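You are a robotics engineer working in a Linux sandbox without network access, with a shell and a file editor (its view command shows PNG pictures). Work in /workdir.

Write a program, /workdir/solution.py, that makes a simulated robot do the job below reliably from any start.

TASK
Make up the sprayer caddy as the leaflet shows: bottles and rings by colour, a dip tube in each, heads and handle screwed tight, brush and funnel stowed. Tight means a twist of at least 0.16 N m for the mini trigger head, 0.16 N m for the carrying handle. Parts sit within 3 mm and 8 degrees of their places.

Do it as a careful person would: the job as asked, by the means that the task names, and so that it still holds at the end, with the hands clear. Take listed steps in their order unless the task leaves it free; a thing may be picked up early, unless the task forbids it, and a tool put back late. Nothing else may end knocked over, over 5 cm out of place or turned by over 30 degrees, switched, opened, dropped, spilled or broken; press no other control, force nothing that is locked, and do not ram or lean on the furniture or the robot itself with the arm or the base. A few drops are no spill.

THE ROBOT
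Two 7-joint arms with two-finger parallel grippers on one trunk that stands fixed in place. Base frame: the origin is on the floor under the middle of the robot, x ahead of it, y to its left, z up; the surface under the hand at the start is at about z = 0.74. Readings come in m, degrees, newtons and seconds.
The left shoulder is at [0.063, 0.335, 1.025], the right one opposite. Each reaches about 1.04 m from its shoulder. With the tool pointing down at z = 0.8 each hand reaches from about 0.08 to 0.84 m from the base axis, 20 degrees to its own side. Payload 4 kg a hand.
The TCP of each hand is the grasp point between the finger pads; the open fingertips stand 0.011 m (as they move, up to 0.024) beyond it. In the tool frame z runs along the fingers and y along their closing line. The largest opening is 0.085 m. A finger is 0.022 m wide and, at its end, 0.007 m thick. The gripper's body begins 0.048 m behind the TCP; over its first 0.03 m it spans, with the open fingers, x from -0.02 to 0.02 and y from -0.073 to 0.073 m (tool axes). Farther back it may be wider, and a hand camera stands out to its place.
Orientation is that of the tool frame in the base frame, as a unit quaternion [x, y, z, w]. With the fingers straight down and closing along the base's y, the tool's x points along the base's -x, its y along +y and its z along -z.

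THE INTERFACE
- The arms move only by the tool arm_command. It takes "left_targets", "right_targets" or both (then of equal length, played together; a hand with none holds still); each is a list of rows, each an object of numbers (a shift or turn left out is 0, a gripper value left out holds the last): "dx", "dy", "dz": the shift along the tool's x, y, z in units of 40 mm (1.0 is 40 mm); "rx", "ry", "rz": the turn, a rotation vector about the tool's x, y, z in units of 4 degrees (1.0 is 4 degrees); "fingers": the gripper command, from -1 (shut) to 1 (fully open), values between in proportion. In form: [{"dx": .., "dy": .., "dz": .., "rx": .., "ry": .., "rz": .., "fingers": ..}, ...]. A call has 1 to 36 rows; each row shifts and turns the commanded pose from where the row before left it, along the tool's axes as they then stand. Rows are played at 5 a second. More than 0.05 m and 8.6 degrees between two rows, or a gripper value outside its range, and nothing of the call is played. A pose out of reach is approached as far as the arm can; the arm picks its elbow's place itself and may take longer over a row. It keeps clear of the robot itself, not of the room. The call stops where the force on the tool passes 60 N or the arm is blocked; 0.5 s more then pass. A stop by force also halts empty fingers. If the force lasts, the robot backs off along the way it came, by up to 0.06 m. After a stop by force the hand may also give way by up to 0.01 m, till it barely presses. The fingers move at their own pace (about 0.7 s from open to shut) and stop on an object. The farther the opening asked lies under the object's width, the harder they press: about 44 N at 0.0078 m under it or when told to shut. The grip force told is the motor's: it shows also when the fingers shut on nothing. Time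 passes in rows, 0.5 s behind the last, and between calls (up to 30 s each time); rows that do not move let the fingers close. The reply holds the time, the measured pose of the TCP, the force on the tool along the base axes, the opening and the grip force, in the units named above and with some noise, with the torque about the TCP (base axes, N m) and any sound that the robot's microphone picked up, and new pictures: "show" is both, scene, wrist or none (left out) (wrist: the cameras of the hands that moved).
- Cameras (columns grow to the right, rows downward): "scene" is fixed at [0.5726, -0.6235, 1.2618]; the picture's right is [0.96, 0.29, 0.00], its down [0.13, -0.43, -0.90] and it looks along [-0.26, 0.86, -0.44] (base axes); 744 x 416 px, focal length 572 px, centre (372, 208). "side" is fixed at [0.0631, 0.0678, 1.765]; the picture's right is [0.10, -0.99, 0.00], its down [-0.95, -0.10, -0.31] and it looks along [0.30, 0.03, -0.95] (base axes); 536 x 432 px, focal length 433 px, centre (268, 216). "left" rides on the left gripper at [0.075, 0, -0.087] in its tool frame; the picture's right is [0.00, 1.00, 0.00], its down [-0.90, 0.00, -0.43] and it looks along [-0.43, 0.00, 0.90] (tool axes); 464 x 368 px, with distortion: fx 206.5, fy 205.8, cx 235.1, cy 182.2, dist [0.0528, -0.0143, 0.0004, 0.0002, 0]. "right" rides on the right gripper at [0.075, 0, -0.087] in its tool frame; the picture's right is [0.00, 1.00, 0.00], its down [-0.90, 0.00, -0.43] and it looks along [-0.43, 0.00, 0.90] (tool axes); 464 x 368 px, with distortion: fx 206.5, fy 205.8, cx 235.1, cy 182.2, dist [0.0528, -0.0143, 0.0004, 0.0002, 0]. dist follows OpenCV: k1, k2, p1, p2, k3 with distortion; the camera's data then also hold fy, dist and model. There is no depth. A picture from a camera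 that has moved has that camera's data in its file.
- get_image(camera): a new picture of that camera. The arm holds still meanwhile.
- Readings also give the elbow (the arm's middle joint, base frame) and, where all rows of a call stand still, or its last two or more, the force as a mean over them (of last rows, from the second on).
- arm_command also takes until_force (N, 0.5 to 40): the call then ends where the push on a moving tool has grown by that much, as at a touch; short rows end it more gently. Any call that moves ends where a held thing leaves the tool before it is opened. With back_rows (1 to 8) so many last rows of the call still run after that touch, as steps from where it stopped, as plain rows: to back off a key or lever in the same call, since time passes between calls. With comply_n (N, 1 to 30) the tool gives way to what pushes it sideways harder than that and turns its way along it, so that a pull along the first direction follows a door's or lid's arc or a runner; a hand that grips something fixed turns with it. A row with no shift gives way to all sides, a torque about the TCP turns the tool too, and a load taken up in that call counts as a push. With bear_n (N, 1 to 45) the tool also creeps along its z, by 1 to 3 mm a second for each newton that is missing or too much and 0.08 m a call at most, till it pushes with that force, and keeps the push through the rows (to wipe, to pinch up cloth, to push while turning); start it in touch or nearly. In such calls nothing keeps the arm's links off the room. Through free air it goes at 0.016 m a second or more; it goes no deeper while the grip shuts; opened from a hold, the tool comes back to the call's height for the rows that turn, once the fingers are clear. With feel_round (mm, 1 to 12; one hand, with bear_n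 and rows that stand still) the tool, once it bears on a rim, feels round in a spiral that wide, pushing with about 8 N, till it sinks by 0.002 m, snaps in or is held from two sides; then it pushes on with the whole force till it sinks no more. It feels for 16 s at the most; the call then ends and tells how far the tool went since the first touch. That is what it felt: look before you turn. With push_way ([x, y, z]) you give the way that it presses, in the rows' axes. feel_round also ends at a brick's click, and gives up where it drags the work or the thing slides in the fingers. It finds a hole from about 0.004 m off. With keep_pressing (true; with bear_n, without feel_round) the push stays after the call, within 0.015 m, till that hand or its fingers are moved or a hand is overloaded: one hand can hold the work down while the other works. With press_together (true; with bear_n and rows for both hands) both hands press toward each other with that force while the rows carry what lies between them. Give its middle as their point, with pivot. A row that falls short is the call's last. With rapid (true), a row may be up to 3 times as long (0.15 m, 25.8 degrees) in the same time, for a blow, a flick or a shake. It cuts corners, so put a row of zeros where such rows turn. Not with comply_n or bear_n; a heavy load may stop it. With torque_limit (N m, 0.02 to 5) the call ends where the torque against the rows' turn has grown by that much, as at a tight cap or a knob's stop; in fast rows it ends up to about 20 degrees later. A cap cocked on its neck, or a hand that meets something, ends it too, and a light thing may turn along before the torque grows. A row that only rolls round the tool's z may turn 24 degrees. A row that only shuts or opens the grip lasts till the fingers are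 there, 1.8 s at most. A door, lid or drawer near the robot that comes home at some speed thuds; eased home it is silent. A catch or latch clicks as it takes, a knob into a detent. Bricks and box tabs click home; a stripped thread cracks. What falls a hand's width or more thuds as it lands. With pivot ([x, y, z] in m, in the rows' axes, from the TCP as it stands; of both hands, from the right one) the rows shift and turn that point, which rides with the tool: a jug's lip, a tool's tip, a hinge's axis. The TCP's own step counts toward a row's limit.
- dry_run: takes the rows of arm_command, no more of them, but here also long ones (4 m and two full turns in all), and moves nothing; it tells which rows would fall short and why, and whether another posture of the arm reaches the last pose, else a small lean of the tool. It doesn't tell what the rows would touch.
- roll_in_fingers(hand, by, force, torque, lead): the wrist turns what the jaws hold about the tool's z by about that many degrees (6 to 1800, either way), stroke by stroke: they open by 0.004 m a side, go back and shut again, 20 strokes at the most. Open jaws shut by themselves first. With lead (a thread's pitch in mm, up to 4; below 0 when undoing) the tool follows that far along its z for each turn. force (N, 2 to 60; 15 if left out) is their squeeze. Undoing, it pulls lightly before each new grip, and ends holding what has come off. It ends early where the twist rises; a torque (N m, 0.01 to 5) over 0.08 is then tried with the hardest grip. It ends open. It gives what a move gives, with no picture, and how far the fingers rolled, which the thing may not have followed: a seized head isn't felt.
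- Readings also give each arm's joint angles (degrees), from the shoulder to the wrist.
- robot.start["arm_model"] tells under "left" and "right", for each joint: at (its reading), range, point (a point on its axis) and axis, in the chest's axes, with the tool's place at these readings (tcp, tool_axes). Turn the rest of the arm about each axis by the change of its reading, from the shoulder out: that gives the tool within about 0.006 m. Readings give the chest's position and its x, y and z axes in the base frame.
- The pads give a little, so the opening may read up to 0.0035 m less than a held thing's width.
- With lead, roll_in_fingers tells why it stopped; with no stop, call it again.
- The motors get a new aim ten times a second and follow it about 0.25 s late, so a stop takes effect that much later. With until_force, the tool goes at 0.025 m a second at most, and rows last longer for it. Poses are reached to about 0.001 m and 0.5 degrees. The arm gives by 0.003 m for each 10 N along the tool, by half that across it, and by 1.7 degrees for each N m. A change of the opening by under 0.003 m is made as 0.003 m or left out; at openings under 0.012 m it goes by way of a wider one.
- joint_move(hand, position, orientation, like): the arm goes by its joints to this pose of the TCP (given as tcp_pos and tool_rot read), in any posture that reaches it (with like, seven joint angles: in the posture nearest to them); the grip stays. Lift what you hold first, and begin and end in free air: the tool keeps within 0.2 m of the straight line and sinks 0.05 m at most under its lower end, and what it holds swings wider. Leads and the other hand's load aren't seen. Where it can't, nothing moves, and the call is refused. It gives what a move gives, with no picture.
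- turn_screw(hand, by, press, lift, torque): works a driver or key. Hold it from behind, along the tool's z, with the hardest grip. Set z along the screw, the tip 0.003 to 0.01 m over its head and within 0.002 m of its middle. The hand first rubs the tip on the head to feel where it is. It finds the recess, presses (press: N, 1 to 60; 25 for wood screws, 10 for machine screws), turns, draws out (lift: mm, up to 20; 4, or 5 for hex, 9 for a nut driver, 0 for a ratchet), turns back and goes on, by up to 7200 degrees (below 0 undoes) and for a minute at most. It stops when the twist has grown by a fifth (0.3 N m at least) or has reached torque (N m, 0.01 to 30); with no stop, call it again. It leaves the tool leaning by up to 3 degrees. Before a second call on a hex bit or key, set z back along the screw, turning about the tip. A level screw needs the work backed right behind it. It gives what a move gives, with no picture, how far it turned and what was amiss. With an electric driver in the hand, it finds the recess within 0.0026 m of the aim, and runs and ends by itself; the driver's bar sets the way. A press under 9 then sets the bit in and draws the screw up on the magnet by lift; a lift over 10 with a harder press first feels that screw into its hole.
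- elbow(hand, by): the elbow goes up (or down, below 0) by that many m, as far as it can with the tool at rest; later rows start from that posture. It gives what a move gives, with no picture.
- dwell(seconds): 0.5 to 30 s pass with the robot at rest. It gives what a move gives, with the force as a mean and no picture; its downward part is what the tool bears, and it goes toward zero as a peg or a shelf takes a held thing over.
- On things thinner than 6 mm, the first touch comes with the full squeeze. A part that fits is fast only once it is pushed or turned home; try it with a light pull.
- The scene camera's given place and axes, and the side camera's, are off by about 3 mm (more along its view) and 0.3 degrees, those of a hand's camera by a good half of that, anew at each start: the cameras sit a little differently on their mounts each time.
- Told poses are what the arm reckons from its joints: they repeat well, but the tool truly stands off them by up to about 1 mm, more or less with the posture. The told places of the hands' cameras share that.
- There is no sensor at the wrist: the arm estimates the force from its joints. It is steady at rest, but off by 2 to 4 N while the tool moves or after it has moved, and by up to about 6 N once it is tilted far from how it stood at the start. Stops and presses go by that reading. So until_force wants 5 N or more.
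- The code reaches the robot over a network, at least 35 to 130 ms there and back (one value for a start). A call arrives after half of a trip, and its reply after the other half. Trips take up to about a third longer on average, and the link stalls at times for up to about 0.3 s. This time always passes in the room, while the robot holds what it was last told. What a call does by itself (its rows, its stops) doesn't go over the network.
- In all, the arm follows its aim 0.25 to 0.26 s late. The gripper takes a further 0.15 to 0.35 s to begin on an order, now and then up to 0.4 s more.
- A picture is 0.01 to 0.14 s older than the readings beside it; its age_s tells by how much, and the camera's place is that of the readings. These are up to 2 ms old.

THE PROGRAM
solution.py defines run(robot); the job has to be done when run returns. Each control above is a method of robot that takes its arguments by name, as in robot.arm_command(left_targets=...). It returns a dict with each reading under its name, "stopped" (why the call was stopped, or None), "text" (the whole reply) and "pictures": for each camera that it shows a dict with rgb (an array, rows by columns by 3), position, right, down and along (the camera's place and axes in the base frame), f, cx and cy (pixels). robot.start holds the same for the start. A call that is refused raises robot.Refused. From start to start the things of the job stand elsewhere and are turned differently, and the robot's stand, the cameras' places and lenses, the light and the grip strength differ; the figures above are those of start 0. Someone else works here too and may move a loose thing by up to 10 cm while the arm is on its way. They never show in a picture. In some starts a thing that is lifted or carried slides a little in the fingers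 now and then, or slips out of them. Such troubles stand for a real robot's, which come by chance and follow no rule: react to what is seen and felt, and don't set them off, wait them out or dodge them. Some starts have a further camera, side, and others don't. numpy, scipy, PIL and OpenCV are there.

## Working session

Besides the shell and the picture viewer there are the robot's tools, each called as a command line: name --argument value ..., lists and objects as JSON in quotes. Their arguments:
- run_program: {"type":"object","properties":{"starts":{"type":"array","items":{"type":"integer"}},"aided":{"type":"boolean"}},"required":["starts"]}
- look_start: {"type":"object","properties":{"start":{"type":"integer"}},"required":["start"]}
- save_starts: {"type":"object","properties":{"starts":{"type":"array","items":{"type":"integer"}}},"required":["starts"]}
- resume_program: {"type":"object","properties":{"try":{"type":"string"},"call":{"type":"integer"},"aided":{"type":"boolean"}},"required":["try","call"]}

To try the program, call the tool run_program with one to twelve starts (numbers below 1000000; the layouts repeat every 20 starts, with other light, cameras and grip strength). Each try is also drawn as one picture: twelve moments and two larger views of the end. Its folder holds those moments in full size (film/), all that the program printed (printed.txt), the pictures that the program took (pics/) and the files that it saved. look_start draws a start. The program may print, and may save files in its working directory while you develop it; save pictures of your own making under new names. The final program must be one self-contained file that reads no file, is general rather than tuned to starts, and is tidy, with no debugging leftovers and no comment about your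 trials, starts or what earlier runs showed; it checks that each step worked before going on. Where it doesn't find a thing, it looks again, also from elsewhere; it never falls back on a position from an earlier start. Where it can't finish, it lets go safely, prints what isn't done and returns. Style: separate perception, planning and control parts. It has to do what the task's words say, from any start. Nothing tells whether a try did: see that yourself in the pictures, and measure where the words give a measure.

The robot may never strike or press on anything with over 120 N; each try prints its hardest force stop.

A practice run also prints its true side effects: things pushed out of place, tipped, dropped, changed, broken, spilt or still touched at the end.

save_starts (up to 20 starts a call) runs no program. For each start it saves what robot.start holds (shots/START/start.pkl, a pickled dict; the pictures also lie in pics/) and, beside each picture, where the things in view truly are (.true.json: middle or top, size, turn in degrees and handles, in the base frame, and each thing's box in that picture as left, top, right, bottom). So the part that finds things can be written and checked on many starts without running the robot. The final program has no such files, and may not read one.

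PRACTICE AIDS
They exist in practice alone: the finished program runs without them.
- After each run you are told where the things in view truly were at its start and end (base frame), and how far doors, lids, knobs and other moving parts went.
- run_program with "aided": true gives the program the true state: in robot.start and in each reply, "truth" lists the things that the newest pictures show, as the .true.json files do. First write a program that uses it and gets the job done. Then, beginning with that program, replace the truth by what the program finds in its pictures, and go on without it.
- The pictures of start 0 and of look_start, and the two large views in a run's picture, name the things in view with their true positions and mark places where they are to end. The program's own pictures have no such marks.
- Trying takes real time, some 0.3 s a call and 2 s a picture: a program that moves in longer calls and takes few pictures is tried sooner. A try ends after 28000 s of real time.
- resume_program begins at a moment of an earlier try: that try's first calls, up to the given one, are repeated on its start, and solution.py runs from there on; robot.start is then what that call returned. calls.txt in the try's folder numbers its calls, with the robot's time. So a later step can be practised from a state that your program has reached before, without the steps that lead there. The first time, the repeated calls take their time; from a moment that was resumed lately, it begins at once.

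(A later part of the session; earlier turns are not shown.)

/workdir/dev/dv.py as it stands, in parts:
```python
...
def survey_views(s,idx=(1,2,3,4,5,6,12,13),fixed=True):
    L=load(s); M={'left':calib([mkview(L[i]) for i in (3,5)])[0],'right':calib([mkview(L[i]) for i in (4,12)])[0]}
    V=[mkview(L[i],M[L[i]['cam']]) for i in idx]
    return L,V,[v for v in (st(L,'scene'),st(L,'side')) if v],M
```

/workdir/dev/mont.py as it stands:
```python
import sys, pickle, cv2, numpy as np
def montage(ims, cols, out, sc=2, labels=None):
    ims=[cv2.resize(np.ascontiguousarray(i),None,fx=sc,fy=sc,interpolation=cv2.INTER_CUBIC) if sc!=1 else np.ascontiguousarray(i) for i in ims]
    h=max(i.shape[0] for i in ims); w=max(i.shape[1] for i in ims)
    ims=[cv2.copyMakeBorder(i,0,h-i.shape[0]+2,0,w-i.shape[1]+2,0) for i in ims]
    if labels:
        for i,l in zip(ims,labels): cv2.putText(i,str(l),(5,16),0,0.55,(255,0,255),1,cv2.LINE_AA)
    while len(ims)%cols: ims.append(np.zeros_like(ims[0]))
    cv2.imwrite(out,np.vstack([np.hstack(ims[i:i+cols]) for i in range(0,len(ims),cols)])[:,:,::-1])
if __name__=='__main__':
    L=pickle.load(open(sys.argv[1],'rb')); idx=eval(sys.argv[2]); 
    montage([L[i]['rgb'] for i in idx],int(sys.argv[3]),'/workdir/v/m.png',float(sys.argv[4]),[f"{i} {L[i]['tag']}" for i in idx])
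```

```bash
cd /workdir && cat src/c1_vision.py src/c2_find.py
```

```text
# ======================================================================================
# Perception: pictures
# ======================================================================================

TABLE = 0.74


def ramp(values, start, end):
    return np.clip((values - start) / (end - start), 0, 1)


def sample(image, pixels):
    """Bilinear values of an image at (..., 2) pixel positions."""
    flat = pixels.reshape(-1, 2).astype(np.float32)
    padded = np.vstack([flat, np.zeros((-len(flat) % 256, 2), np.float32)]).reshape(-1, 256, 2)
    values = cv2.remap(image, padded, None, cv2.INTER_LINEAR, borderMode=cv2.BORDER_REPLICATE)
    return values.reshape(-1, *image.shape[2:])[:len(flat)].reshape(pixels.shape[:-1] + image.shape[2:])


class View:
    """A picture with its camera's pose and the state of both hands when it was taken."""

    # Tones with a hue: middle and half width of the hue in degrees, and the saturation from which they count.
    HUES = dict(red=(3, 9, 0.45), orange=(21, 9, 0.70), wood=(29, 10, 0.33), yellow=(49, 9, 0.45),
                green=(128, 26, 0.33), teal=(178, 20, 0.35), blue=(219, 18, 0.35))

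    def __init__(self, picture, mount_error, hand, tools, openings, table_colour=None):
        self.rgb = picture["rgb"]
        self.size = np.array(self.rgb.shape[1::-1])
        axes = orthonormal(np.array([picture["right"], picture["down"], picture["along"]]).T)
        self.pose = pose(picture["position"], axes) @ mount_error
        self.focal = np.array([picture["f"], picture.get("fy", picture["f"])])
        self.middle = np.array([picture["cx"], picture["cy"]]) - 0.5
        self.distortion = np.array(picture.get("dist", np.zeros(5)), float)
        self.hand, self.tools, self.openings = hand, dict(tools), dict(openings)
        self.table_colour = self._measure_table(table_colour)
        self._tones = {}

    @property
    def eye(self):
        return self.pose[:3, 3]

    def project(self, points):
        """Pixel positions and depths of points given in the base frame."""
        local = (points - self.eye) @ self.pose[:3, :3]
        depth = local[..., 2]
        xy = local[..., :2] / np.maximum(depth, 0.01)[..., None]
        r2 = np.minimum(np.sum(xy * xy, axis=-1, keepdims=True), 2.5)
        k1, k2, p1, p2 = self.distortion[:4]
        xy = xy * (1 + r2 * (k1 + k2 * r2) + 2 * (xy @ [[p2], [p1]])) + r2 * [p2, p1]
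        return xy * self.focal + self.middle, depth

    def covers(self, pixels, depth, border=2):
        return (depth > 0.02) & np.all((pixels > border) & (pixels < self.size - 1 - border), axis=-1)

    def placed(self, thing):
        """The thing's pose in the base frame at the time of the picture."""
        return self.tools[thing.hand] @ thing.pose if thing.hand else thing.pose

    @cached_property
    def grippers(self):
        return [Thing("gripper", hand_shape(round(self.openings[hand], 3), hand != self.hand), np.eye(4), hand=hand)
                for hand in self.tools]

    def hidden(self, points, things, slack=0.35 * MM):
        """Which points lie behind one of the things."""
        hidden = np.zeros(len(points), bool)
        for thing in things:
            back = invert(self.placed(thing))
            eye, local = carry(back, self.eye), carry(back, points)
            rays = local - eye
            share = np.clip(rays @ (thing.shape.centre - eye) / np.sum(rays * rays, axis=1), 0, 1)
            near = np.linalg.norm(eye + share[:, None] * rays - thing.shape.centre, axis=1) < thing.shape.radius
            near &= ~hidden
            if near.any():
                hidden[near] = thing.shape.hides(eye, local[near], slack)
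        return hidden

    def silhouette(self, things, tones=None, grow=2):
        """The pixels that the things cover; with tones, only their solids of these tones."""
        mask = np.zeros(self.rgb.shape[:2], np.uint8)
        for thing in things:
            for solid in thing.shape.faces:
                if tones is None or solid.tone in tones:
                    pixels, depth = self.project(carry(self.placed(thing), solid.corners))
                    if depth.min() > 0.012:
                        cv2.fillConvexPoly(mask, cv2.convexHull(np.round(pixels).astype(np.int32)), 1)
        return cv2.dilate(mask, np.ones((2 * grow + 1,) * 2, np.uint8)) > 0

    @cached_property
    def masked(self):
        return self.silhouette(self.grippers, grow=3)

    def _measure_table(self, before):
        """The colour of the bare table, which is the white balance of this picture."""
        points = box(np.arange(0.3, 0.72, 0.006), np.arange(-0.25, 0.47, 0.006), [TABLE])
        pixels, depth = self.project(points)
        pixels = pixels[self.covers(pixels, depth)].astype(int)
        pixels = pixels[~self.masked[pixels[:, 1], pixels[:, 0]]]
        colours = np.log(self.rgb[pixels[:, 1], pixels[:, 0]] + 4.0)
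        colours = colours[np.ptp(colours, axis=1) < 0.5]
        if len(colours) < 300:
            return before if before is not None else np.median(self.rgb, axis=(0, 1))
        colour = np.median(colours, axis=0) if before is None else np.log(before + 4.0)
        for _ in range(3):
            offsets = colours - colour
            alike = offsets[(np.ptp(offsets, axis=1) < 0.09) & (np.abs(offsets.mean(axis=1)) < 0.45)]
            if len(alike) > 150:
                colour = colour + np.median(alike, axis=0)
        return np.exp(colour) - 4.0

    def _hue_saturation_value(self):
        return cv2.split(cv2.cvtColor((self.rgb / self.table_colour).astype(np.float32), cv2.COLOR_RGB2HSV))

    def _table_level(self, saturation, value):
        """The brightness of the table round each pixel, shadows and all."""
        small = value[2::4, 2::4]
        plain = (saturation[2::4, 2::4] < 0.12) & (small > 0.7) & (small < 1.55) & ~self.masked[2::4, 2::4]
        level = np.full_like(small, 2.0)
        for _ in range(4):
            weight = (plain & (small < 1.18 * level)).astype(np.float32)
            total, count = (cv2.GaussianBlur(layer, (0, 0), 6) for layer in (small * weight, weight))
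            level = (total + 0.02) / (count + 0.02)
        return cv2.resize(level, tuple(self.size))

    def tone(self, name):
        """How well each pixel fits a tone, from 0 to 255."""
        if name not in self._tones:
            hue, saturation, value = self._hue_saturation_value()
            if name in self.HUES:
                middle, width, least = self.HUES[name]
                fit = (ramp(np.abs(wrap(hue - middle)), width + 4, width - 3)
                       * ramp(saturation, least - 0.1, least + 0.08) * ramp(value, 0.12, 0.25))
                if name == "wood":
                    fit *= ramp(saturation, 0.9, 0.78)
            elif name == "pale":
                fit = ramp(value, 0.5, 0.8) * ramp(saturation, 0.35, 0.2)
            elif name == "white":
                fit = ramp(value / self._table_level(saturation, value), 1.03, 1.25) * ramp(saturation, 0.3, 0.18)
            else:
                fit = ramp(value, *((0.55, 0.38) if name == "black" else (0.7, 0.3))) * ramp(saturation * value, 0.2, 0.12)
            self._tones[name] = (255 * fit).astype(np.uint8)
        return self._tones[name]


# ======================================================================================
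# Perception: fitting the edges of models to pictures
# ======================================================================================

def visible_edges(view, thing, others, step=2.5):
    """Points along the thing's visible edges: place, pixel, outward normal in the picture, depth and tone."""
    T = view.placed(thing)
    edges, owners, sharp = thing.shape.edges
    to_eye = unit(carry(invert(T), view.eye) - edges[:, 0])
    facing = np.einsum("nkj,nj->nk", edges[:, 2:], to_eye)
    outline = facing[:, 0] * facing[:, 1] < 0
    keep = outline | (sharp & (facing.min(axis=1) > 0.1))
    edges, owners, outline, facing = edges[keep], owners[keep], outline[keep], facing[keep]
    starts, ends = carry(T, edges[:, 0]), carry(T, edges[:, 1])
    lengths = np.linalg.norm(view.project(ends)[0] - view.project(starts)[0], axis=1).clip(0, 400)
    limits = np.r_[0, np.cumsum(lengths)]
    step = max(step, limits[-1] / 600)
    marks = np.arange(step / 2, limits[-1], step)
    index = np.searchsorted(limits, marks) - 1
    along = (ends - starts)[index]
    points = starts[index] + along * ((marks - limits[index]) / lengths[index])[:, None]
    pixels, depth = view.project(points)
    normals = unit(view.project(points + 0.2 * MM * unit(along))[0] - pixels) @ [[0, 1], [-1, 0]]
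    outward = np.sum(edges[:, 2:] * np.abs(facing[:, ::-1, None]), axis=1)[index] @ T[:3, :3].T
    normals *= np.sign(np.sum((view.project(points + 0.2 * MM * unit(outward))[0] - pixels) * normals, axis=1) + 1e-9)[:, None]
    keep = view.covers(pixels, depth, 4)
    keep[keep] = ~view.hidden(points[keep], [thing])
    keep[keep] = ~view.hidden(points[keep], [other for other in others if other is not thing])
    if thing.kind != "fingers":
        keep[keep] = ~view.hidden(points[keep], view.grippers, slack=-1 * MM)
    else:
        local = carry(invert(T), points)
        keep &= (local[:, 2] > thing.shape.low[2] + 0.1 * MM) | (local[:, 0] > thing.shape.high[0] - 0.1 * MM)
    if not thing.hand:
        keep &= points[:, 2] > TABLE - 3 * MM
    tones = np.array([face.tone for face in thing.shape.faces], object)[owners]
    is_mark = owners >= len(thing.shape.solids)
    tones[~outline & ~is_mark] = None
    return points[keep], pixels[keep], normals[keep], depth[keep], tones[index][keep]


def edge_candidates(view, pixels, normals, tones, reach):
    """Offsets along the normals, in pixels, where the picture has an edge, and how much each one counts."""
    offsets = np.arange(-reach - 1.5, reach + 1.6, 0.5)
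    line = pixels[:, None] + offsets[:, None] * normals[:, None]
    beside = (normals @ [[0, 1], [-1, 0]])[:, None]
    image = view.rgb.astype(np.float32)
    profile = sum(sample(image, line + k * beside) for k in (-1, 0, 1)) / 3
    contrast = np.linalg.norm(profile[:, 3:] - profile[:, :-3], axis=2)
    before, peak, after = contrast[:, :-2], contrast[:, 1:-1], contrast[:, 2:]
    places = (offsets[:-3] + 0.75)[1:-1] + 0.25 * np.clip((after - before) / np.maximum(2 * peak - before - after, 1e-6), -1, 1)
    relative = peak / (profile.mean(axis=2)[:, 2:-3] + 40)
    weights = np.where((peak > before) & (peak >= after), ramp(relative, 0.025, 0.16), 0)
    neighbours = cv2.dilate(peak.astype(np.float32), np.ones((1, 11), np.uint8))
    weights *= ramp(peak / np.maximum(neighbours, 1e-6), 0.15, 0.6)
    best = np.argsort(-weights, axis=1)[:, :5]
    places, weights = np.take_along_axis(places, best, 1), np.take_along_axis(weights, best, 1)
    drop = np.zeros_like(weights)
    for tone in set(tones) - {None}:
        rows = tones == tone
        spots = pixels[rows, None] + places[rows, :, None] * normals[rows, None]
        inside, outside = (sample(view.tone(tone), spots + k * normals[rows, None]) / 255 for k in (-1.7, 1.7))
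        drop[rows] = inside - outside
    return places, weights * np.interp(drop, [-0.5, 0, 0.5], [0.15, 0.45, 1.0])


@dataclass(eq=False)
class Unknown:
    """A thing whose pose is sought, with the spread (mm and degrees, along its frame's parent axes) it may have."""
    thing: Thing
    shift: tuple
    tilt: tuple
    pivot: np.ndarray = None
    support: float = 0.0      # share of its visible edges that the pictures bear out
    seen: int = 0             # number of visible edge points
    per_view: dict = field(default_factory=dict)


def nudge(T, change, pivot):
    R = Rotation.from_rotvec(change[3:]).as_matrix()
    return pose(pivot + R @ (T[:3, 3] - pivot) + change[:3], R @ T[:3, :3])


def fit_edges(unknowns, views, others=(), floating=(), blurs=(3.0, 2.0, 1.3, 0.9, 0.7)):
    """Moves the unknowns' things so that their edges meet the pictures' edges.

    The cameras of the floating views may move a little too, so that these only tell how the things stand to each other.
    """
    floating = list(floating)
    things = [unknown.thing for unknown in unknowns]
    others = things + [other for other in others if other not in things]
    spreads = [np.r_[np.broadcast_to(u.shift, 3) * MM, np.radians(np.broadcast_to(u.tilt, 3))] for u in unknowns]
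    spreads += [np.r_[[1.5 * MM] * 3, [np.radians(0.15)] * 3]] * len(floating)
    prior = np.concatenate(spreads) ** -2.0
    moved = np.zeros(len(prior))
    pivots = [u.thing.centre if u.pivot is None else np.array(u.pivot, float) for u in unknowns]
    for blur in blurs:
        blocks = []
        for (k, unknown), view in itertools.product(enumerate(unknowns), views):
            thing = unknown.thing
            points, pixels, normals, depth, tones = visible_edges(view, thing, others)
            if not len(points):
                continue
            rays = (pixels - view.middle) / view.focal
            pull = np.c_[normals, -np.sum(normals * rays, axis=1)] @ view.pose[:3, :3].T * (view.focal[0] / depth)[:, None]
            parent = view.tools[thing.hand] if thing.hand else np.eye(4)
            J = np.zeros((len(points), len(prior)))
            J[:, 6 * k:6 * k + 3] = pull @ parent[:3, :3]
            J[:, 6 * k + 3:6 * k + 6] = np.cross(points - carry(parent, pivots[k]), pull) @ parent[:3, :3]
            if view in floating and thing.hand != view.hand:
                v = 6 * (len(unknowns) + floating.index(view))
                J[:, v:v + 6] = -np.hstack([pull, np.cross(points - view.eye, pull)])
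            blocks.append((unknown, view, J, *edge_candidates(view, pixels, normals, tones, np.ceil(2.5 * blur))))
        if not blocks:
            break
        J, places, weights = (np.vstack([block[i] for block in blocks]) for i in (2, 3, 4))
        change = np.zeros(len(prior))
        for _ in range(6):
            odds = weights * np.exp(-0.5 * ((places - (J @ change)[:, None]) / blur) ** 2)
            total = odds.sum(axis=1)
            target = np.sum(odds * places, axis=1) / np.maximum(total, 1e-9)
            weighted = J.T * total / (total + 0.12) / (0.5 + 0.6 * blur) ** 2
            change = np.linalg.solve(weighted @ J + np.diag(prior), weighted @ target - prior * moved)
        moved += change
        for k, thing in enumerate(things):
            thing.pose = nudge(thing.pose, change[6 * k:6 * k + 6], pivots[k])
            pivots[k] = pivots[k] + change[6 * k:6 * k + 3]
        for k, view in enumerate(floating, len(things)):
            view.pose = nudge(view.pose, change[6 * k:6 * k + 6], view.eye)
    for unknown in unknowns:
        unknown.per_view = {}
    for unknown, view, J, places, weights in blocks:
        met = ramp(weights, 0.03, 0.3) * np.exp(-0.5 * ((places - (J @ change)[:, None]) / 0.8) ** 2)
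        unknown.per_view[view] = (met.max(axis=1).mean(), len(met))
    for unknown in unknowns:
        unknown.seen = sum(count for _, count in unknown.per_view.values())
        unknown.support = sum(share * count for share, count in unknown.per_view.values()) / max(unknown.seen, 1)


# ======================================================================================
# Perception: finding things
# ======================================================================================

def table_profile(views, xs, ys):
    """Each view's log colours on a grid over the table top; NaN where the view does not show it."""
    points = box(xs, ys, [TABLE])
    grids = []
    for view in views:
        pixels, depth = view.project(points)
        colours = np.log(sample(cv2.GaussianBlur(view.rgb.astype(np.float32), (0, 0), 0.8), pixels) + 12)
        colours[~view.covers(pixels, depth) | (sample(view.masked.astype(np.float32), pixels) > 0)] = np.nan
        grids.append(colours.reshape(len(xs), len(ys), 3))
    return np.array(grids)


def typical(samples):
    """For each row, the median of its valid samples, or 0 where there are too few."""
    return np.array([np.median(row[np.isfinite(row)]) if np.isfinite(row).sum() > 25 else 0.0 for row in samples])


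def find_front_edge(views):
    """The x of the table's edge next to the robot: a step that all views show at the same place."""
    xs = np.arange(0.16, 0.40, 0.002)
    grids = table_profile(views, xs, np.arange(-0.3, 0.42, 0.006))
    steps = np.linalg.norm(grids[:, 3:] - grids[:, :-3], axis=3)
    return xs[np.argmax(typical(steps.transpose(1, 0, 2).reshape(len(xs) - 3, -1))) + 1] + 0.001


def find_wall(views):
    """The y of the wall on the left, from the dark line at its foot; None if no such line shows."""
    ys = np.arange(0.36, 0.76, 0.002)
    grids = table_profile(views, np.arange(0.3, 0.85, 0.005), ys).mean(axis=3)
    valleys = np.minimum(grids[..., 16:], grids[..., :-16]) - grids[..., 8:-8]
    depths = typical(valleys.reshape(-1, len(ys) - 16).T)
    return ys[np.argmax(depths) + 8] if depths.max() > 0.025 else None


class Evidence:
    """What some views say for or against each tone, leaving out what known things account for."""

    def __init__(self, views, known):
        self.views, self.known = list(views), list(known)
        self._maps = {}

    def only(self, views):
        part = Evidence(views, self.known)
        part._maps = self._maps
        return part

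    def map(self, view, tone):
        """From -1 (not that tone) to 1 for each pixel; 0 where the pixel tells nothing."""
        if (view, tone) not in self._maps:
            values = view.tone(tone).astype(np.float32) / 255
            values = values * 1.6 - 0.6 if tone == "white" else values * 2 - 1
            alike = {"black", "dark"} if tone in ("black", "dark") else {tone}
            backdrops = [thing for thing in self.known if thing.kind == "leaflet"]
            explained = view.silhouette(self.known, alike) | view.silhouette(backdrops)
            if tone == "orange":
                values[view.silhouette(self.known, {"wood"}) & (values < 0.9)] = -0.5
            values[explained] = np.minimum(values[explained], 0)
            values[view.masked] = 0
            self._maps[view, tone] = values
        return self._maps[view, tone]

    def layer(self, tone, height, xs, ys):
        """The views' mean evidence for a tone on a level grid."""
        points = box(xs, ys, [height])
        total, count = np.zeros(len(points), np.float32), np.zeros(len(points), np.float32)
        for view in self.views:
            pixels, depth = view.project(points)
            values = sample(self.map(view, tone), pixels) * view.covers(pixels, depth)
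            total += values
            count += values != 0
        return (total / (count + 0.7)).reshape(len(xs), len(ys))

    def match(self, thing, poses):
        """For each pose, how well the thing's tones meet the pictures (-1 to 1), and how much of it was seen."""
        skin = thing.shape.skin
        total, seen = np.zeros((2, len(skin), len(poses)))
        for view in self.views:
            placed = view.tools[thing.hand] @ poses if thing.hand else poses
            R, t = placed[:, :3, :3], placed[:, :3, 3]
            sight = np.argmax((np.einsum("nji,nj->ni", R, view.eye - t) - thing.shape.centre) @ Shape.SIGHTS.T, axis=1)
            for k, (tone, (points, areas)) in enumerate(skin.items()):
                world = points @ R.transpose(0, 2, 1) + t[:, None]
                pixels, depth = view.project(world)
                share = areas[sight] * view.covers(pixels, depth)
                if not share.any():
                    continue
                if len(poses) == 1:
                    share[0] *= ~view.hidden(world[0], self.known)
                values = sample(self.map(view, tone), pixels)
                total[k] += np.sum(share * np.where(share > 0, values, np.maximum(values, 0)), axis=1)
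                seen[k] += np.sum(np.maximum(share, 0) * np.where(values == 0, 0.3, 1), axis=1)
        return all_of(total / (seen + 0.2)), seen.mean(axis=0)


def all_of(scores):
    """Joins the scores of several tones so that none of them may be missing."""
    return 0.6 * np.mean(scores, axis=0) + 0.4 * np.min(scores, axis=0)


def resting_poses(kind, shape, floor):
    """Poses in which the shape rests on a floor, with its centre over the origin."""
    poses = []
    for up in KINDS[kind].ups:
        turns = KINDS[kind].turns
        period = 360 if abs(up[2]) < 0.999 else 360 / turns if turns else 1
        step = np.clip(np.degrees(0.008 / shape.radius) * (1.7 if kind == "head" else 1), 3, 30)
        for yaw in np.arange(0, period, step):
            R = turn(Z, yaw) @ swing(up, Z)
            poses.append(pose([*-(R @ shape.centre)[:2], floor - (shape.corners @ R[2]).min()], R))
    return np.array(poses)


def propose(evidence, thing, poses, area, count):
    """Slides each pose over the area and returns the placings that the evidence favours most."""
    cell = np.clip(thing.shape.radius / 20, 4 * MM, 10 * MM)
    rim = int(1.1 * thing.shape.radius / cell) + 3
    xs, ys = (np.arange(low - rim * cell, high + rim * cell, cell) for low, high in area.T)
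    rows, columns = len(xs) - 2 * rim, len(ys) - 2 * rim
    layers, found = {}, []
    for T in poses:
        from_above = Shape.SIGHTS @ T[2, :3] > 0.75
        votes = np.zeros((len(thing.shape.skin), rows, columns), np.float32)
        for k, (tone, (points, areas)) in enumerate(thing.shape.skin.items()):
            weights = areas[from_above].mean(axis=0)
            count_here = 10 + 50 // len(votes)
            marks = (np.arange(count_here) + 0.5) * np.abs(weights).sum() / count_here
            chosen = np.searchsorted(np.cumsum(np.abs(weights)), marks)
            for point, inside in zip(carry(T, points[chosen]), weights[chosen] > 0):
                level = round(max(point[2], TABLE) / (2 * cell))
                if (tone, level) not in layers:
                    layer = evidence.layer(tone, level * 2 * cell, xs, ys)
                    layers[tone, level] = {True: layer, False: -np.maximum(layer, 0)}
                i, j = np.round(point[:2] / cell).astype(int) + rim
                votes[k] += layers[tone, level][inside][i:i + rows, j:j + columns]
            votes[k] /= max(1, np.sum(weights[chosen] > 0))
        votes = all_of(votes)
        peaks = np.argwhere((votes == cv2.dilate(votes, np.ones((7, 7), np.uint8))) & (votes > -0.4) & (votes != 0))
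        for i, j in peaks[np.argsort(-votes[tuple(peaks.T)])[:8]]:
            found.append((votes[i, j], shifted(T, [xs[i + rim], ys[j + rim], 0])))
    found.sort(key=lambda entry: -entry[0])
    return np.array([T for _, T in found[:count]]).reshape(-1, 4, 4)


def difference(thing, A, B):
    """How far the thing's surface moves, at most, between two poses; turns that cannot be seen do not count."""
    turns, shape = KINDS[thing.kind].turns, thing.shape
    if not turns:
        ends = np.array([[0, 0, shape.low[2]], [0, 0, shape.high[2]]])
        return np.linalg.norm(carry(A, ends) - carry(B, ends), axis=1).max()
    corners = box(*np.c_[shape.low, shape.high])
    return min(np.linalg.norm(carry(A, corners) - carry(B @ pose(rotation=turn(Z, 360 * k / turns)), corners), axis=1).max()
               for k in range(turns))


def distinct(thing, poses, apart, count):
    """The first poses that differ from all those before them."""
    kept = []
    for T in poses:
        if all(difference(thing, T, other) > apart for other in kept):
            kept.append(T)
            if len(kept) == count:
                break
    return np.array(kept).reshape(-1, 4, 4)


def jitter(thing, poses, shift, tilt, random):
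    """The poses, each moved at random and turned about the thing's centre."""
    spins = Rotation.from_rotvec(np.radians(tilt) * random.normal(size=(len(poses), 3))).as_matrix()
    centres = poses[:, :3, :3] @ thing.shape.centre + poses[:, :3, 3]
    moved = poses.copy()
    moved[:, :3, :3] = spins @ poses[:, :3, :3]
    moved[:, :3, 3] = centres - moved[:, :3, :3] @ thing.shape.centre + np.multiply(shift, MM) * random.normal(size=centres.shape)
    return moved


def climb(evidence, thing, poses, shift, tilt, rounds=6, tries=14):
    """Improves each pose's match by ever smaller random steps; the best come first."""
    random = np.random.default_rng(1)
    for scale in np.geomspace(1, 0.25, rounds):
        trials = jitter(thing, np.repeat(poses, tries, axis=0), scale * np.array(shift), scale * np.array(tilt), random)
        trials[::tries] = poses
        scores = evidence.match(thing, trials)[0]
        if not thing.hand:
            lowest = (trials[:, 2, :3] @ thing.shape.corners.T).min(axis=1) + trials[:, 2, 3]
            scores -= 40 * np.maximum(TABLE - 1 * MM - lowest, 0)
        scores = scores.reshape(-1, tries)
        poses = trials.reshape(-1, tries, 4, 4)[np.arange(len(poses)), scores.argmax(axis=1)]
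    return poses[np.argsort(-scores.max(axis=1))]


@dataclass
class Sighting:
    thing: Thing
    match: float        # of its tones
    support: float      # of its edges
    seen: float         # how much of it was in sight, summed over the views

    @property
    def quality(self):
        return 0.4 * self.match + 0.6 * self.support


def examine(evidence, thing, shift, tilt, blurs=(3.0, 2.0, 1.3, 0.9, 0.7)):
    """Fits the thing's edges from where it is thought to be, and judges the result."""
    unknown = Unknown(thing, shift, tilt)
    fit_edges([unknown], evidence.views, evidence.known, blurs=blurs)
    match, seen = evidence.match(thing, thing.pose[None])
    return Sighting(thing, match[0], unknown.support * min(1, unknown.seen / 30), seen[0])


def freedom(kind, T):
    """How far (mm) and about which axes (degrees) a resting thing may differ from a rough pose."""
    if kind == "head":
        return (3, 3, 3), (12, 12, 12)
    turn_spread = min(12, np.degrees(0.005 / shape_of(kind, "red" if kind in ("bottle", "ring") else None).radius))
    if T[2, 2] > 0.99:
        return (3, 3, 0.01), (0.01, 0.01, turn_spread)
    return (3, 3, 0.5), (1, 1, turn_spread)


def search(views, known, kind, colour=None, area=None, floors=(TABLE,), count=1):
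    """The best sightings of a kind of thing resting in the area, best first."""
    thing = make(kind, np.eye(4), colour)
    evidence = Evidence(views, known)
    poses = np.vstack([resting_poses(kind, thing.shape, floor) for floor in floors])
    if kind == "leaflet":
        poses = poses[poses[:, 0, 0] > 0.75]
    poses = propose(evidence, thing, poses, area, 600 * count)
    if not len(poses):
        return []
    poses = poses[np.argsort(-evidence.match(thing, poses)[0])]
    many = 6 if kind == "head" else 1
    poses = distinct(thing, poses[:200 * count], max(15 * MM, 0.2 * thing.shape.radius), 5 * many * count)
    sightings = []
    for T in poses:
        nearby = [view for view in views if view.covers(*view.project(carry(T, thing.shape.centre)), border=-60)]
        local = evidence.only(nearby)
        T = climb(local, thing, T[None], *freedom(kind, T))[0]
        sightings.append((local.match(thing, np.array([T, T]))[0][0], T, local))
    sightings.sort(key=lambda entry: -entry[0])
    sightings = [examine(local, thing.at(T), *freedom(kind, T)) for _, T, local in sightings[:(2 + many) * count]]
    return sorted(sightings, key=lambda sighting: -sighting.quality)
```

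```bash
cd /workdir && cat dev/dv.py dev/t6.py dev/xlib.py
```

```text
"""development helpers for perception"""
import os; os.environ["OMP_NUM_THREADS"]=os.environ["OPENBLAS_NUM_THREADS"]="1"
import sys,pickle,glob,time,os
sys.path.insert(0,'/workdir/dev')
for f in [f[9:] for f in sorted(glob.glob('/workdir/src/*.py'))]: exec(compile(open('/workdir/'+f).read(),'/workdir/'+f,'exec'))
from mont import montage
np.set_printoptions(precision=3,suppress=True,linewidth=170)
def load(r):
    if isinstance(r,int): r=f"01{6+r//10}_start{r}/"[:-1]; return pickle.load(open(f"/workdir/runs/{r}/log.pkl","rb"))
    return pickle.load(open(sorted(glob.glob(f"/workdir/runs/{r}*/log.pkl"))[0],"rb"))
def mkview(p,mount=None):
    st=p['state']; tools={h:pose(st[h+'_tcp_pos'],Rotation.from_quat(st[h+'_tool_rot']).as_matrix()) for h in('left','right')}
    return View(p,np.eye(4) if mount is None else mount,p['cam'] if p['cam'] in tools else None,tools,{h:st[h+'_opening'] for h in tools})
def overlay(view,things,others=(),sc=3,around=None,half=None,size=None):
    im=cv2.resize(view.rgb,None,fx=sc,fy=sc,interpolation=cv2.INTER_CUBIC); allp=[]
    for t in things:
        _,px,_,_,_=visible_edges(view,t,list(things)+list(others),step=1.5); allp.append(px)
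        for u in px: cv2.circle(im,tuple(np.round(((u+.5)*sc-.5)*16).astype(int)),10,(255,0,255),-1,cv2.LINE_AA,4)
    if around is not None:
        c,d=view.project(np.array(around)); r=half*view.focal[0]/d*sc; c=(c+.5)*sc-.5; k=size/(2*r)
        im=cv2.warpAffine(im,np.array([[k,0,size/2-k*c[0]],[0,k,size/2-k*c[1]]]),(size,size),flags=cv2.INTER_AREA if k<1 else cv2.INTER_LINEAR)
    return im
def closeup(view,thing,others=(),size=300,pad=1.15):
    c=carry(view.placed(thing),thing.shape.centre); half=thing.shape.radius*pad
    d=view.project(c)[1]; sc=max(1,min(8,int(np.ceil(size/(2*half*view.focal[0]/max(d,.02))))))
    return overlay(view,[thing],others,sc,c,half,size)
def truths(L):
    T={}
    for p in L:
        t=p['start'].get('truth') if p['tag']=='start' else p.get('truth')
        t=(t['things'] if isinstance(t,dict) else t) or []
        for k in t: T[(k['name'],tuple(k['centre']))]=k
    return list(T.values())
def calib(views):
    h=views[0].hand
    th=Thing('fingers',pads_shape(views[0].openings[h]),np.eye(4),hand=h)
    u=Unknown(th,2.0,0.02,pivot=[0.075,0,-0.087]); fit_edges([u],views,blurs=(4,3,2,1.3,.9,.7))
    C=invert(views[0].tools[h])@views[0].pose
    return invert(C)@invert(th.pose)@C,u
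def true_things(L):
    out=[]
    for k in truths(L):
        n=k['name']; c=n.split()[0]
        if k['tilt']>3: continue
        T=pose([*k['centre'][:2],k['foot_top_z'][0]],turn(Z,k['yaw']))
        if 'caddy' in n: out.append(Thing('caddy',SH('caddy'),T))
        elif 'bottle' in n: out.append(Thing('bottle',SH('bottle',c),T,c))
        elif 'ring' in n: out.append(Thing('ring',SH('ring',c),T,c))
        elif 'tube' in n: out.append(Thing('tube',SH('tube'),T))
        elif 'brush' in n: out.append(Thing('brush',SH('brush'),T))
        elif 'funnel' in n: out.append(Thing('funnel',SH('funnel'),T))
    return out
@lru_cache(maxsize=None)
def SH(k,*a): return shape_of(k,*a)
def st(L,c):
    S=L[0]['start']
    if c not in S['pictures']: return None
    p=dict(S['pictures'][c]); p['cam']=c; p['state']=S; return mkview(p)
def survey_views(s,idx=(1,2,3,4,5,6,12,13),fixed=True):
    L=load(s); M={'left':calib([mkview(L[i]) for i in (3,5)])[0],'right':calib([mkview(L[i]) for i in (4,12)])[0]}
    V=[mkview(L[i],M[L[i]['cam']]) for i in idx]
    return L,V,[v for v in (st(L,'scene'),st(L,'side')) if v],M
from dv import *
ims=[]
for s in eval(sys.argv[1]):
    L,V,F,M=survey_views(s); TT=true_things(L); known=[]; xe=find_front_edge(V); yw=find_wall(V); line=f'{s:2} {xe:.3f} {yw}'[:14]; A=np.array([[xe-.01,-.32],[.92,yw or .6]])
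    for kind,col in [('caddy',None),('leaflet',None),('rack',None),('board',None)]+[('bottle',c) for c in POCKETS]+[('ring',c) for c in POCKETS]+[('handle',None)]:
        t=time.time()
        r=search(V+(F if kind=='leaflet' else []),known,kind,col,np.array([[.6,-.15],[1.0,.45]]) if kind=='leaflet' else A)
        if not r: line+=f' {kind}:NONE'; continue
        b=r[0]; known.append(b.thing); tr=[x for x in TT if x.kind==kind and x.colour==col]
        other=[x.quality for x in r if gap(x.thing.pose,b.thing.pose)>0.02]
        line+=f' {kind[:3]}:{b.match:.2f}/{b.support:.2f}'.replace('0.','.')+(f'({max(other):.1f})' if other else '')+(f'e{difference(b.thing,b.thing.pose,tr[0].pose)/MM:.0f}' if tr else '')+f't{time.time()-t:.1f}'
    print(line,flush=True)
    ims+=[overlay(V[4],known,sc=2)[:560],overlay(V[7],known,sc=2)[:560]]
montage(ims,4,'/workdir/v/m.png',.5)
import pickle, time, os
np.set_printoptions(precision=4,suppress=True,linewidth=160)
CAM=pose([0.075,0,-0.087],orthonormal(np.array([[0,1,0],[-0.903,0,-0.4297],[-0.4297,0,0.903]]).T))
def tip(w): return 0.011+np.sqrt(0.0575**2-(0.037-(0.0854-w)/2)**2)-0.044
def down(yaw): return turn(Z,yaw)@DOWN
OTHER={'left':'right','right':'left'}
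class Ex:
    def __init__(s,robot):
        s.r=robot; s.last=robot.start; s.log=[]
        st=robot.start
        if 'arm_model' not in st: st=pickle.load(open('/workdir/shots/0/start.pkl','rb'))
        s.arm={h:Arm(st['arm_model'][h],st) for h in OTHER}
        if 'left_tcp_pos' not in s.last: s.last=robot.dwell(seconds=0.5)
        s.aim={h:s.T(h) for h in OTHER}
    def T(s,h): return pose(s.last[h+'_tcp_pos'],Rotation.from_quat(s.last[h+'_tool_rot']).as_matrix())
    def q(s,h): return np.array(s.last[h+'_joint angles'])
    def rows(s,A,B,step=0.04,deg=8.):
        rv=rotation_vector(A[:3,:3].T@B[:3,:3]); d=B[:3,3]-A[:3,3]
        n=int(max(1,np.ceil(np.linalg.norm(d)/step),np.ceil(np.degrees(np.linalg.norm(rv))/deg)))
        out=[];R=A[:3,:3]
        for i in range(n):
            t=R.T@d/n/0.04; w=np.degrees(rv)/n/4
            out.append(dict(dx=float(t[0]),dy=float(t[1]),dz=float(t[2]),rx=float(w[0]),ry=float(w[1]),rz=float(w[2])))
            R=R@Rotation.from_rotvec(rv/n).as_matrix()
        return out
    def cmd(s,h,rows,**k):
        for i in range(0,len(rows),36):
            s.last=s.r.arm_command(**{h+'_targets':rows[i:i+36]},**k)
            if s.last['stopped']: print('STOP',s.last['stopped']); break
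        s.extra()
        return s.last
    def extra(s):
        for l in s.last['text'].split('\n'):
            if not any(l.startswith(p) for p in('left_','right_','chest','time_s')) and 'joints allow' not in l and 'stops so far' not in l and 'hardest press of' not in l and not l.startswith('stopped in'): print('   |',l[:400])
    def rep(s,h,B=None):
        T=s.T(h); B=T if B is None else B
        print(h,'t',s.last['time_s'],T[:3,3],'err',((T[:3,3]-B[:3,3])*1000).round(1),turn_between(T,B).round(2),'F',s.last[h+'_force'],'M',s.last[h+'_torque'],'w',s.last[h+'_opening'],s.last[h+'_grasp_force'])
    def move(s,h,B,step=0.04,deg=8.,still=2,**k):
        s.cmd(h,s.rows(s.aim[h],B,step,deg)+[{'dx':0.}]*still,**k); s.rep(h,B); s.aim[h]=s.T(h) if s.last['stopped'] or gap(s.T(h),B)>0.004 else B
        return s.last
    def go(s,h,B):
        q,m=s.arm[h].solve(B)
        if m[0]<-8: print('unreachable',h,q,m); return False
        A=s.aim[h]; q0=s.q(h)
        for long in (0,1,2):
            if long==0: path=[blend(A,B,k/12) for k in range(1,13)]
            else:
                roll=q[0][6]-q0[6]; roll*=1 if h=='left' else -1
                B0=B@pose(rotation=turn(Z,-roll))
                path=[blend(A,B0,k/24)@pose(rotation=turn(Z,roll*k/24)) for k in range(1,25)]
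                if long==2:
                    F=s.arm[h].forward(q0+(q[0]-q0)*np.linspace(0,1,25)[1:,None])[0]; path=list(F[:-1])+[B]
            f=s.arm[h].follow(q0,path)
            if f is not None and s.arm[h].margin(f[3:]).min()>-6 and abs(f[-1]-q[0]).max()<60:
                if long==0: s.move(h,B); return True
                rows=[]
                for P in path: rows+=s.rows(A,P); A=P
                s.cmd(h,rows+[{'dx':0.}]*2); s.rep(h,B); s.aim[h]=s.T(h) if s.last['stopped'] or gap(s.T(h),B)>0.004 else B; return True
        try:
            s.last=s.r.joint_move(hand=h,position=B[:3,3].tolist(),orientation=Rotation.from_matrix(B[:3,:3]).as_quat().tolist(),like=q[0].tolist())
        except s.r.Refused as e:
            print('refused',e); return False
        print('jm',q[0].round(),s.q(h)); s.rep(h,B); s.aim[h]=B; return True
    def grip(s,h,w):
        s.cmd(h,[dict(fingers=float(np.clip(w/0.085*2-1,-1,1)))])
        print('grip',h,w,s.last[h+'_opening'],s.last[h+'_grasp_force'],s.last['time_s'])
        return s.last[h+'_opening']
    def pic(s,c,tag=''):
        r=s.r.get_image(camera=c)
        p=dict(r['pictures'][c]); p['tag']=tag; p['cam']=c; p['truth']=r.get('truth'); p['state']={k:v for k,v in s.last.items() if k not in('pictures','truth')}
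        s.log.append(p); print('pic',len(s.log)-1,c,tag)
        return r
    def save(s,n='log.pkl'): pickle.dump(s.log,open(n,'wb'))
    def truth(s,name,near=None,cam='scene'):
        r=s.r.get_image(camera=cam); t=r['truth']; t=t['things'] if isinstance(t,dict) else t
        c=[k for k in t if name in k['name']]
        if near is not None: c.sort(key=lambda k:np.linalg.norm(np.array(k['centre'])[:len(near)]-near))
        s.things=t
        if c: print('truth',c[0]['name'],c[0]['centre'],c[0]['yaw'],c[0]['tilt'],c[0]['foot_top_z'])
        else: print('truth: no',name)
        return c[0] if c else None
    def look(x,h,target,dist,az,el,tag,roll=0):
        d=turn(Z,az)@np.array([np.cos(np.radians(el)),0,-np.sin(np.radians(el))])
        right=turn(Z,az)@-Y; dn=np.cross(d,right)
        C=pose(np.array(target)-dist*d,np.array([right,dn,d]).T@turn(Z,roll)@turn(X,-10))
        if x.go(h,C@invert(CAM)): x.pic(h,tag)
def run(robot):
    x=Ex(robot)
    try: main(x,robot)
    finally: x.save()
def view(x,h,target,dist,azs,els,zmin=0.87,rolls=range(-90,91,30)):
    G=[]
    for az in azs:
      for el in els:
        d=turn(Z,az)@np.array([np.cos(np.radians(el)),0,-np.sin(np.radians(el))])
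        right=turn(Z,az)@-Y; dn=np.cross(d,right)
        for roll in rolls:
          for pitch in (-5,-15,-25):
            C=pose(np.array(target)-dist*d,np.array([right,dn,d]).T@turn(Z,roll)@turn(X,pitch)); G.append((C@invert(CAM),el,roll,pitch))
    Ts=np.array([g[0] for g in G]); q,m=x.arm[h].solve(Ts)
    pts=np.array([[0,0.06,0.012],[0,-0.06,0.012],[0,0.075,-0.04],[0,-0.075,-0.04],[-0.06,0,-0.12],[0.1,0,-0.11],[0.09,0.046,-0.18],[0.09,-0.046,-0.18],[-0.05,0,-0.3]])
    W=np.einsum('nij,kj->nki',Ts[:,:3,:3],pts)+Ts[:,None,:3,3]
    low=W[...,2].min(1); near=np.linalg.norm(W[...,:2]-np.array(target)[:2],axis=2).min(1)
    sc=np.minimum(m,15)-0.5*np.array([g[1] for g in G])-0.03*np.abs([g[2] for g in G])-1000*(low<zmin)-1000*(m<3)-1000*(near<0.085)
    i=np.argmax(sc); print('view',G[i][1:],m[i],low[i],near[i],q[i].round())
    return x.go(h,Ts[i]) if sc[i]>-500 else False
```

View /workdir/start0/pics/000_scene.png

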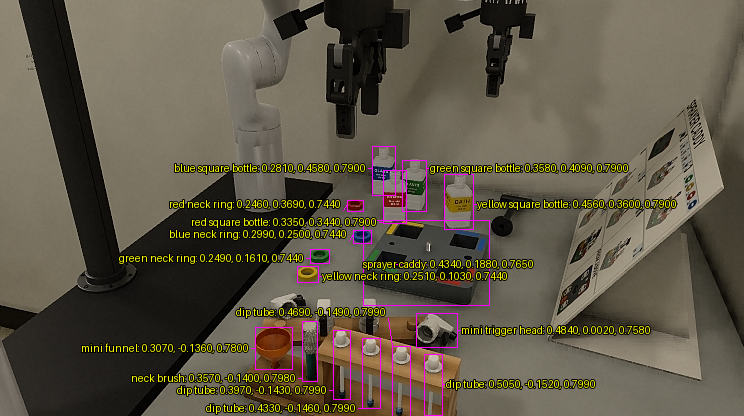

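```bash
cd /workdir && cat dev/o1.txt; cat dev/x7.py; ls shots runs v | head -80
```

```text
 1 0.201 0.586 cad:.15/.59(0.2)e2t0.9 lea:-.00/.26(0.0)t0.4 rac:.38/.68(0.4)t0.6 boa:.17/.61(0.4)t0.4 bot:-.09/.43(0.1)e636t1.2 bot:.19/.57(0.0)e2t1.2 bot:.02/.03(0.0)e719t1.2 bot:.31/.58(0.0)e2t1.2 rin:.52/.75e1t0.2 rin:.60/.68e1t0.2 rin:.60/.67e1t0.2 rin:.65/.78(0.1)e0t0.3 han:.63/.67(0.4)t1.3
 3 0.201 0.538 cad:.50/.62(0.3)e1t0.6 lea:-.06/.52(0.1)t0.4 rac:.37/.62(0.5)t0.6 boa:.47/.57(0.4)t0.4 bot:.13/.62(0.2)e2t1.2 bot:.50/.67(0.2)e1t1.2 bot:.04/.27(0.1)e490t1.2 bot:.23/.64(0.1)e2t1.2 rin:.66/.77e1t0.1 rin:.71/.77e1t0.1 rin:.74/.83e1t0.1 rin:.70/.83(0.1)e0t0.3 han:.70/.78(0.5)t1.2
 5 0.203 0.484 cad:.38/.61(0.1)e2t0.7 lea:-.10/.58(0.1)t0.5 rac:.36/.80(0.5)t0.6 boa:.52/.60t0.4 bot:.03/.40(0.2)e431t1.2 bot:.30/.55(0.0)e4t1.2 bot:.16/.53(0.0)e2t1.2 bot:.37/.62(0.0)e2t1.2 rin:.49/.74e3t0.1 rin:.44/.67e3t0.2 rin:.60/.79e3t0.1 rin:.59/.69(0.0)e3t0.2 han:.67/.64(0.4)t1.2
 7 0.201 0.488 cad:.51/.57(0.2)e1t0.7 lea:.03/.57(0.2)t0.4 rac:.31/.74(0.4)t0.6 boa:.45/.55(0.4)t0.4 bot:.04/.12(0.0)e608t1.2 bot:.39/.60(0.0)e1t1.2 bot:.20/.65(0.0)e2t1.2 bot:.33/.59(0.0)e2t1.2 rin:.63/.72e1t0.2 rin:.76/.69e1t0.2 rin:.66/.82e1t0.1 rin:.73/.77(0.0)e1t0.2 han:.63/.75t1.3
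 9 0.201 0.486 cad:.45/.70(0.2)e1t0.7 lea:-.02/.57(0.1)t0.5 rac:.39/.89(0.4)t0.6 boa:.68/.76t0.4 bot:.14/.19(0.2)e708t1.2 bot:.03/.05(0.0)e388t1.2 bot:-.04/.09(0.0)e598t1.2 bot:.02/.01(0.0)e631t1.2 rin:-.15/.80e1t0.1 rin:.39/.85(-0.1)e2t0.3 rin:.70/.78(-0.0)e1t0.2 rin:.72/.87(0.1)e1t0.2 han:.69/.80(0.5)t1.3
11 0.203 0.486 cad:.36/.63(0.2)e2t0.7 lea:-.01/.54(0.2)t0.4 rac:.37/.80(0.5)t0.6 boa:.35/.57(0.3)t0.4 bot:.06/.29(0.2)e477t1.2 bot:.45/.60(0.0)e1t1.1 bot:.16/.62(0.0)e2t1.2 bot:-.02/.08(0.0)e512t1.1 rin:.60/.68(-0.1)e1t0.2 rin:.68/.74e1t0.1 rin:.63/.78e1t0.1 rin:.70/.72(0.0)e2t0.3 han:.62/.73(0.4)t1.3
13 0.203 0.486 cad:.33/.82(0.3)e2t0.6 lea:.06/.56(0.2)t0.5 rac:.30/.84(0.5)t0.6 boa:.58/.71(0.4)t0.4 bot:.08/.69(0.0)e1t1.1 bot:.37/.67(0.0)e1t1.2 bot:.21/.65(0.0)e1t1.2 bot:.30/.68(0.0)e1t1.2 rin:.51/.88e1t0.1 rin:.80/.87e1t0.2 rin:.73/.91e1t0.1 rin:.74/.89(-0.0)e1t0.2 han:.62/.82(0.5)t1.3
15 0.201 0.486 cad:.53/.67(0.1)e1t0.7 lea:-.05/.55(0.2)t0.5 rac:.29/.78(0.5)t0.6 boa:.65/.66t0.5 bot:.09/.29(0.1)e572t1.2 bot:.38/.67(0.0)e1t1.2 bot:.23/.71(0.0)e1t1.2 bot:.18/.64(0.0)e1t1.2 rin:.70/.87e1t0.1 rin:.55/.81e1t0.1 rin:.51/.85e1t0.2 rin:.55/.85(0.0)e1t0.3 han:.56/.75(0.5)t1.3
17 0.201 0.486 cad:.54/.72(0.0)e1t0.7 lea:-.02/.46(0.2)t0.4 rac:.29/.79(0.4)t0.6 boa:.55/.67t0.5 bot:.14/.71(0.4)e459t1.2 bot:.10/.63(0.2)e374t1.2 bot:.09/.64(0.1)e427t1.2 bot:.04/.48(0.2)e550t1.2 rin:.66/.90(0.1)e0t0.2 rin:.77/.83(0.1)e0t0.2 rin:.34/.71(-0.0)e1t0.3 rin:.84/.89(0.0)e1t0.3 han:.50/.83(0.6)t1.3
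19 0.203 0.586 cad:.54/.75(0.1)e1t0.7 lea:.09/.31(0.2)t0.4 rac:.50/.77t0.7 boa:.24/.66(0.4)t0.5 bot:.11/.18(0.1)e710t1.2 bot:-.06/.36(0.1)e288t1.2 bot:.02/.18(0.1)e685t1.2 bot:.02/.05(0.0)e542t1.2 rin:.62/.94e1t0.1 rin:.68/.88(0.0)e1t0.2 rin:.74/.92e0t0.1 rin:.72/.91(0.0)e1t0.3 han:.69/.87(0.4)t1.3
def main(x,robot):
    import sys; sys.stdout=open('out.txt','w',buffering=1)
    t=robot.start['truth']; t=t['things'] if isinstance(t,dict) else t
    def tool(px,py,pz,pitch=0): return pose([px,py,pz],turn(Y,-pitch)@down(180))
    x.log.append(dict(tag='start',start={k:v for k,v in robot.start.items()}))
    x.go('right',tool(0.375,-0.22,1.02)); x.go('left',tool(0.375,0.42,1.02))
    for h in OTHER:
        x.last=robot.elbow(hand=h,by=0.3); print(x.q(h),x.last['time_s']); x.extra()
    x.pic('left','survey'); x.pic('right','survey')
    x.go('left',tool(0.49,0.42,1.0,25)); x.pic('left','survey')
    x.go('right',tool(0.51,-0.22,1.0,25)); x.pic('right','survey')
    x.go('left',tool(0.49,0.2,1.0,25)); x.pic('left','survey')
    x.go('left',tool(0.375,0.2,1.02)); x.pic('left','survey')
    x.grip('left',0.04); x.pic('left','fingers'); x.grip('left',0.015); x.pic('left','fingers'); x.grip('left',0.085)
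    cs=[k for k in t if 'caddy' in k['name']]; c=cs[0]['centre'] if cs else [0.5,0.15]
    x.go('left',tool(c[0]-0.04,c[1],0.885)); x.pic('left','close')
    x.go('left',tool(0.34,0.25,0.885)); x.pic('left','close')
    x.go('left',tool(0.52,0.42,0.885)); x.pic('left','close')
    x.go('left',tool(0.40,0.42,1.02))
    x.go('right',tool(0.51,-0.02,1.0,25)); x.pic('right','survey')
    x.go('right',tool(0.375,-0.02,1.02)); x.pic('right','survey')
    x.grip('right',0.04); x.pic('right','fingers'); x.grip('right',0.015); x.pic('right','fingers'); x.grip('right',0.085)
    for dx in (-0.16,-0.04,0.07):
        x.go('right',tool(c[0]+dx,c[1]-0.19,0.885)); x.pic('right','close')
    x.go('right',tool(c[0]-0.1,c[1]-0.33,0.9)); x.pic('right','close')
    x.pic('scene','end')
runs:
002_start3
003_start0
004_start0
005_start0
006_start0
007_start0
008_start0
009_start0
010_start0
011_start0
012_start0
013_start0
014_start0
015_start1
015_start2
015_start3
015_start4
015_start5
015_start6
016_start0
016_start1
016_start2
016_start3
016_start4
016_start5
016_start6
016_start7
016_start8
016_start9
017_start10
017_start11
017_start12
017_start13
017_start14
017_start15
017_start16
017_start17
017_start18
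017_start19

shots:
0
1
10
11
12
13
14
15
16
17
18
19
2
3
4
5
6
7
8
9

v:
a.png
lay_0.png
lay_1.png
lay_2.png
lay_3.png
left.png
m.png
m2.png
right.png
scene.png
side.png
side_0.png
side_1.png
side_2.png
side_3.png
side_4.png
```

```bash
cd /workdir/dev && cat mont.py && cat > t0.py <<'EOF'
from dv import *
ims=[]
for s in (9,19):
    L,V,F,M=survey_views(s)
    ims+=[V[0].rgb,V[2].rgb,V[4].rgb,cv2.resize(F[0].rgb,(464,260))]
montage(ims,4,'/workdir/v/m.png',1)
EOF
python3 t0.py
```

```text
import sys, pickle, cv2, numpy as np
def montage(ims, cols, out, sc=2, labels=None):
    ims=[cv2.resize(np.ascontiguousarray(i),None,fx=sc,fy=sc,interpolation=cv2.INTER_CUBIC) if sc!=1 else np.ascontiguousarray(i) for i in ims]
    h=max(i.shape[0] for i in ims); w=max(i.shape[1] for i in ims)
    ims=[cv2.copyMakeBorder(i,0,h-i.shape[0]+2,0,w-i.shape[1]+2,0) for i in ims]
    if labels:
        for i,l in zip(ims,labels): cv2.putText(i,str(l),(5,16),0,0.55,(255,0,255),1,cv2.LINE_AA)
    while len(ims)%cols: ims.append(np.zeros_like(ims[0]))
    cv2.imwrite(out,np.vstack([np.hstack(ims[i:i+cols]) for i in range(0,len(ims),cols)])[:,:,::-1])
if __name__=='__main__':
    L=pickle.load(open(sys.argv[1],'rb')); idx=eval(sys.argv[2]); 
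    montage([L[i]['rgb'] for i in idx],int(sys.argv[3]),'/workdir/v/m.png',float(sys.argv[4]),[f"{i} {L[i]['tag']}" for i in idx])
```

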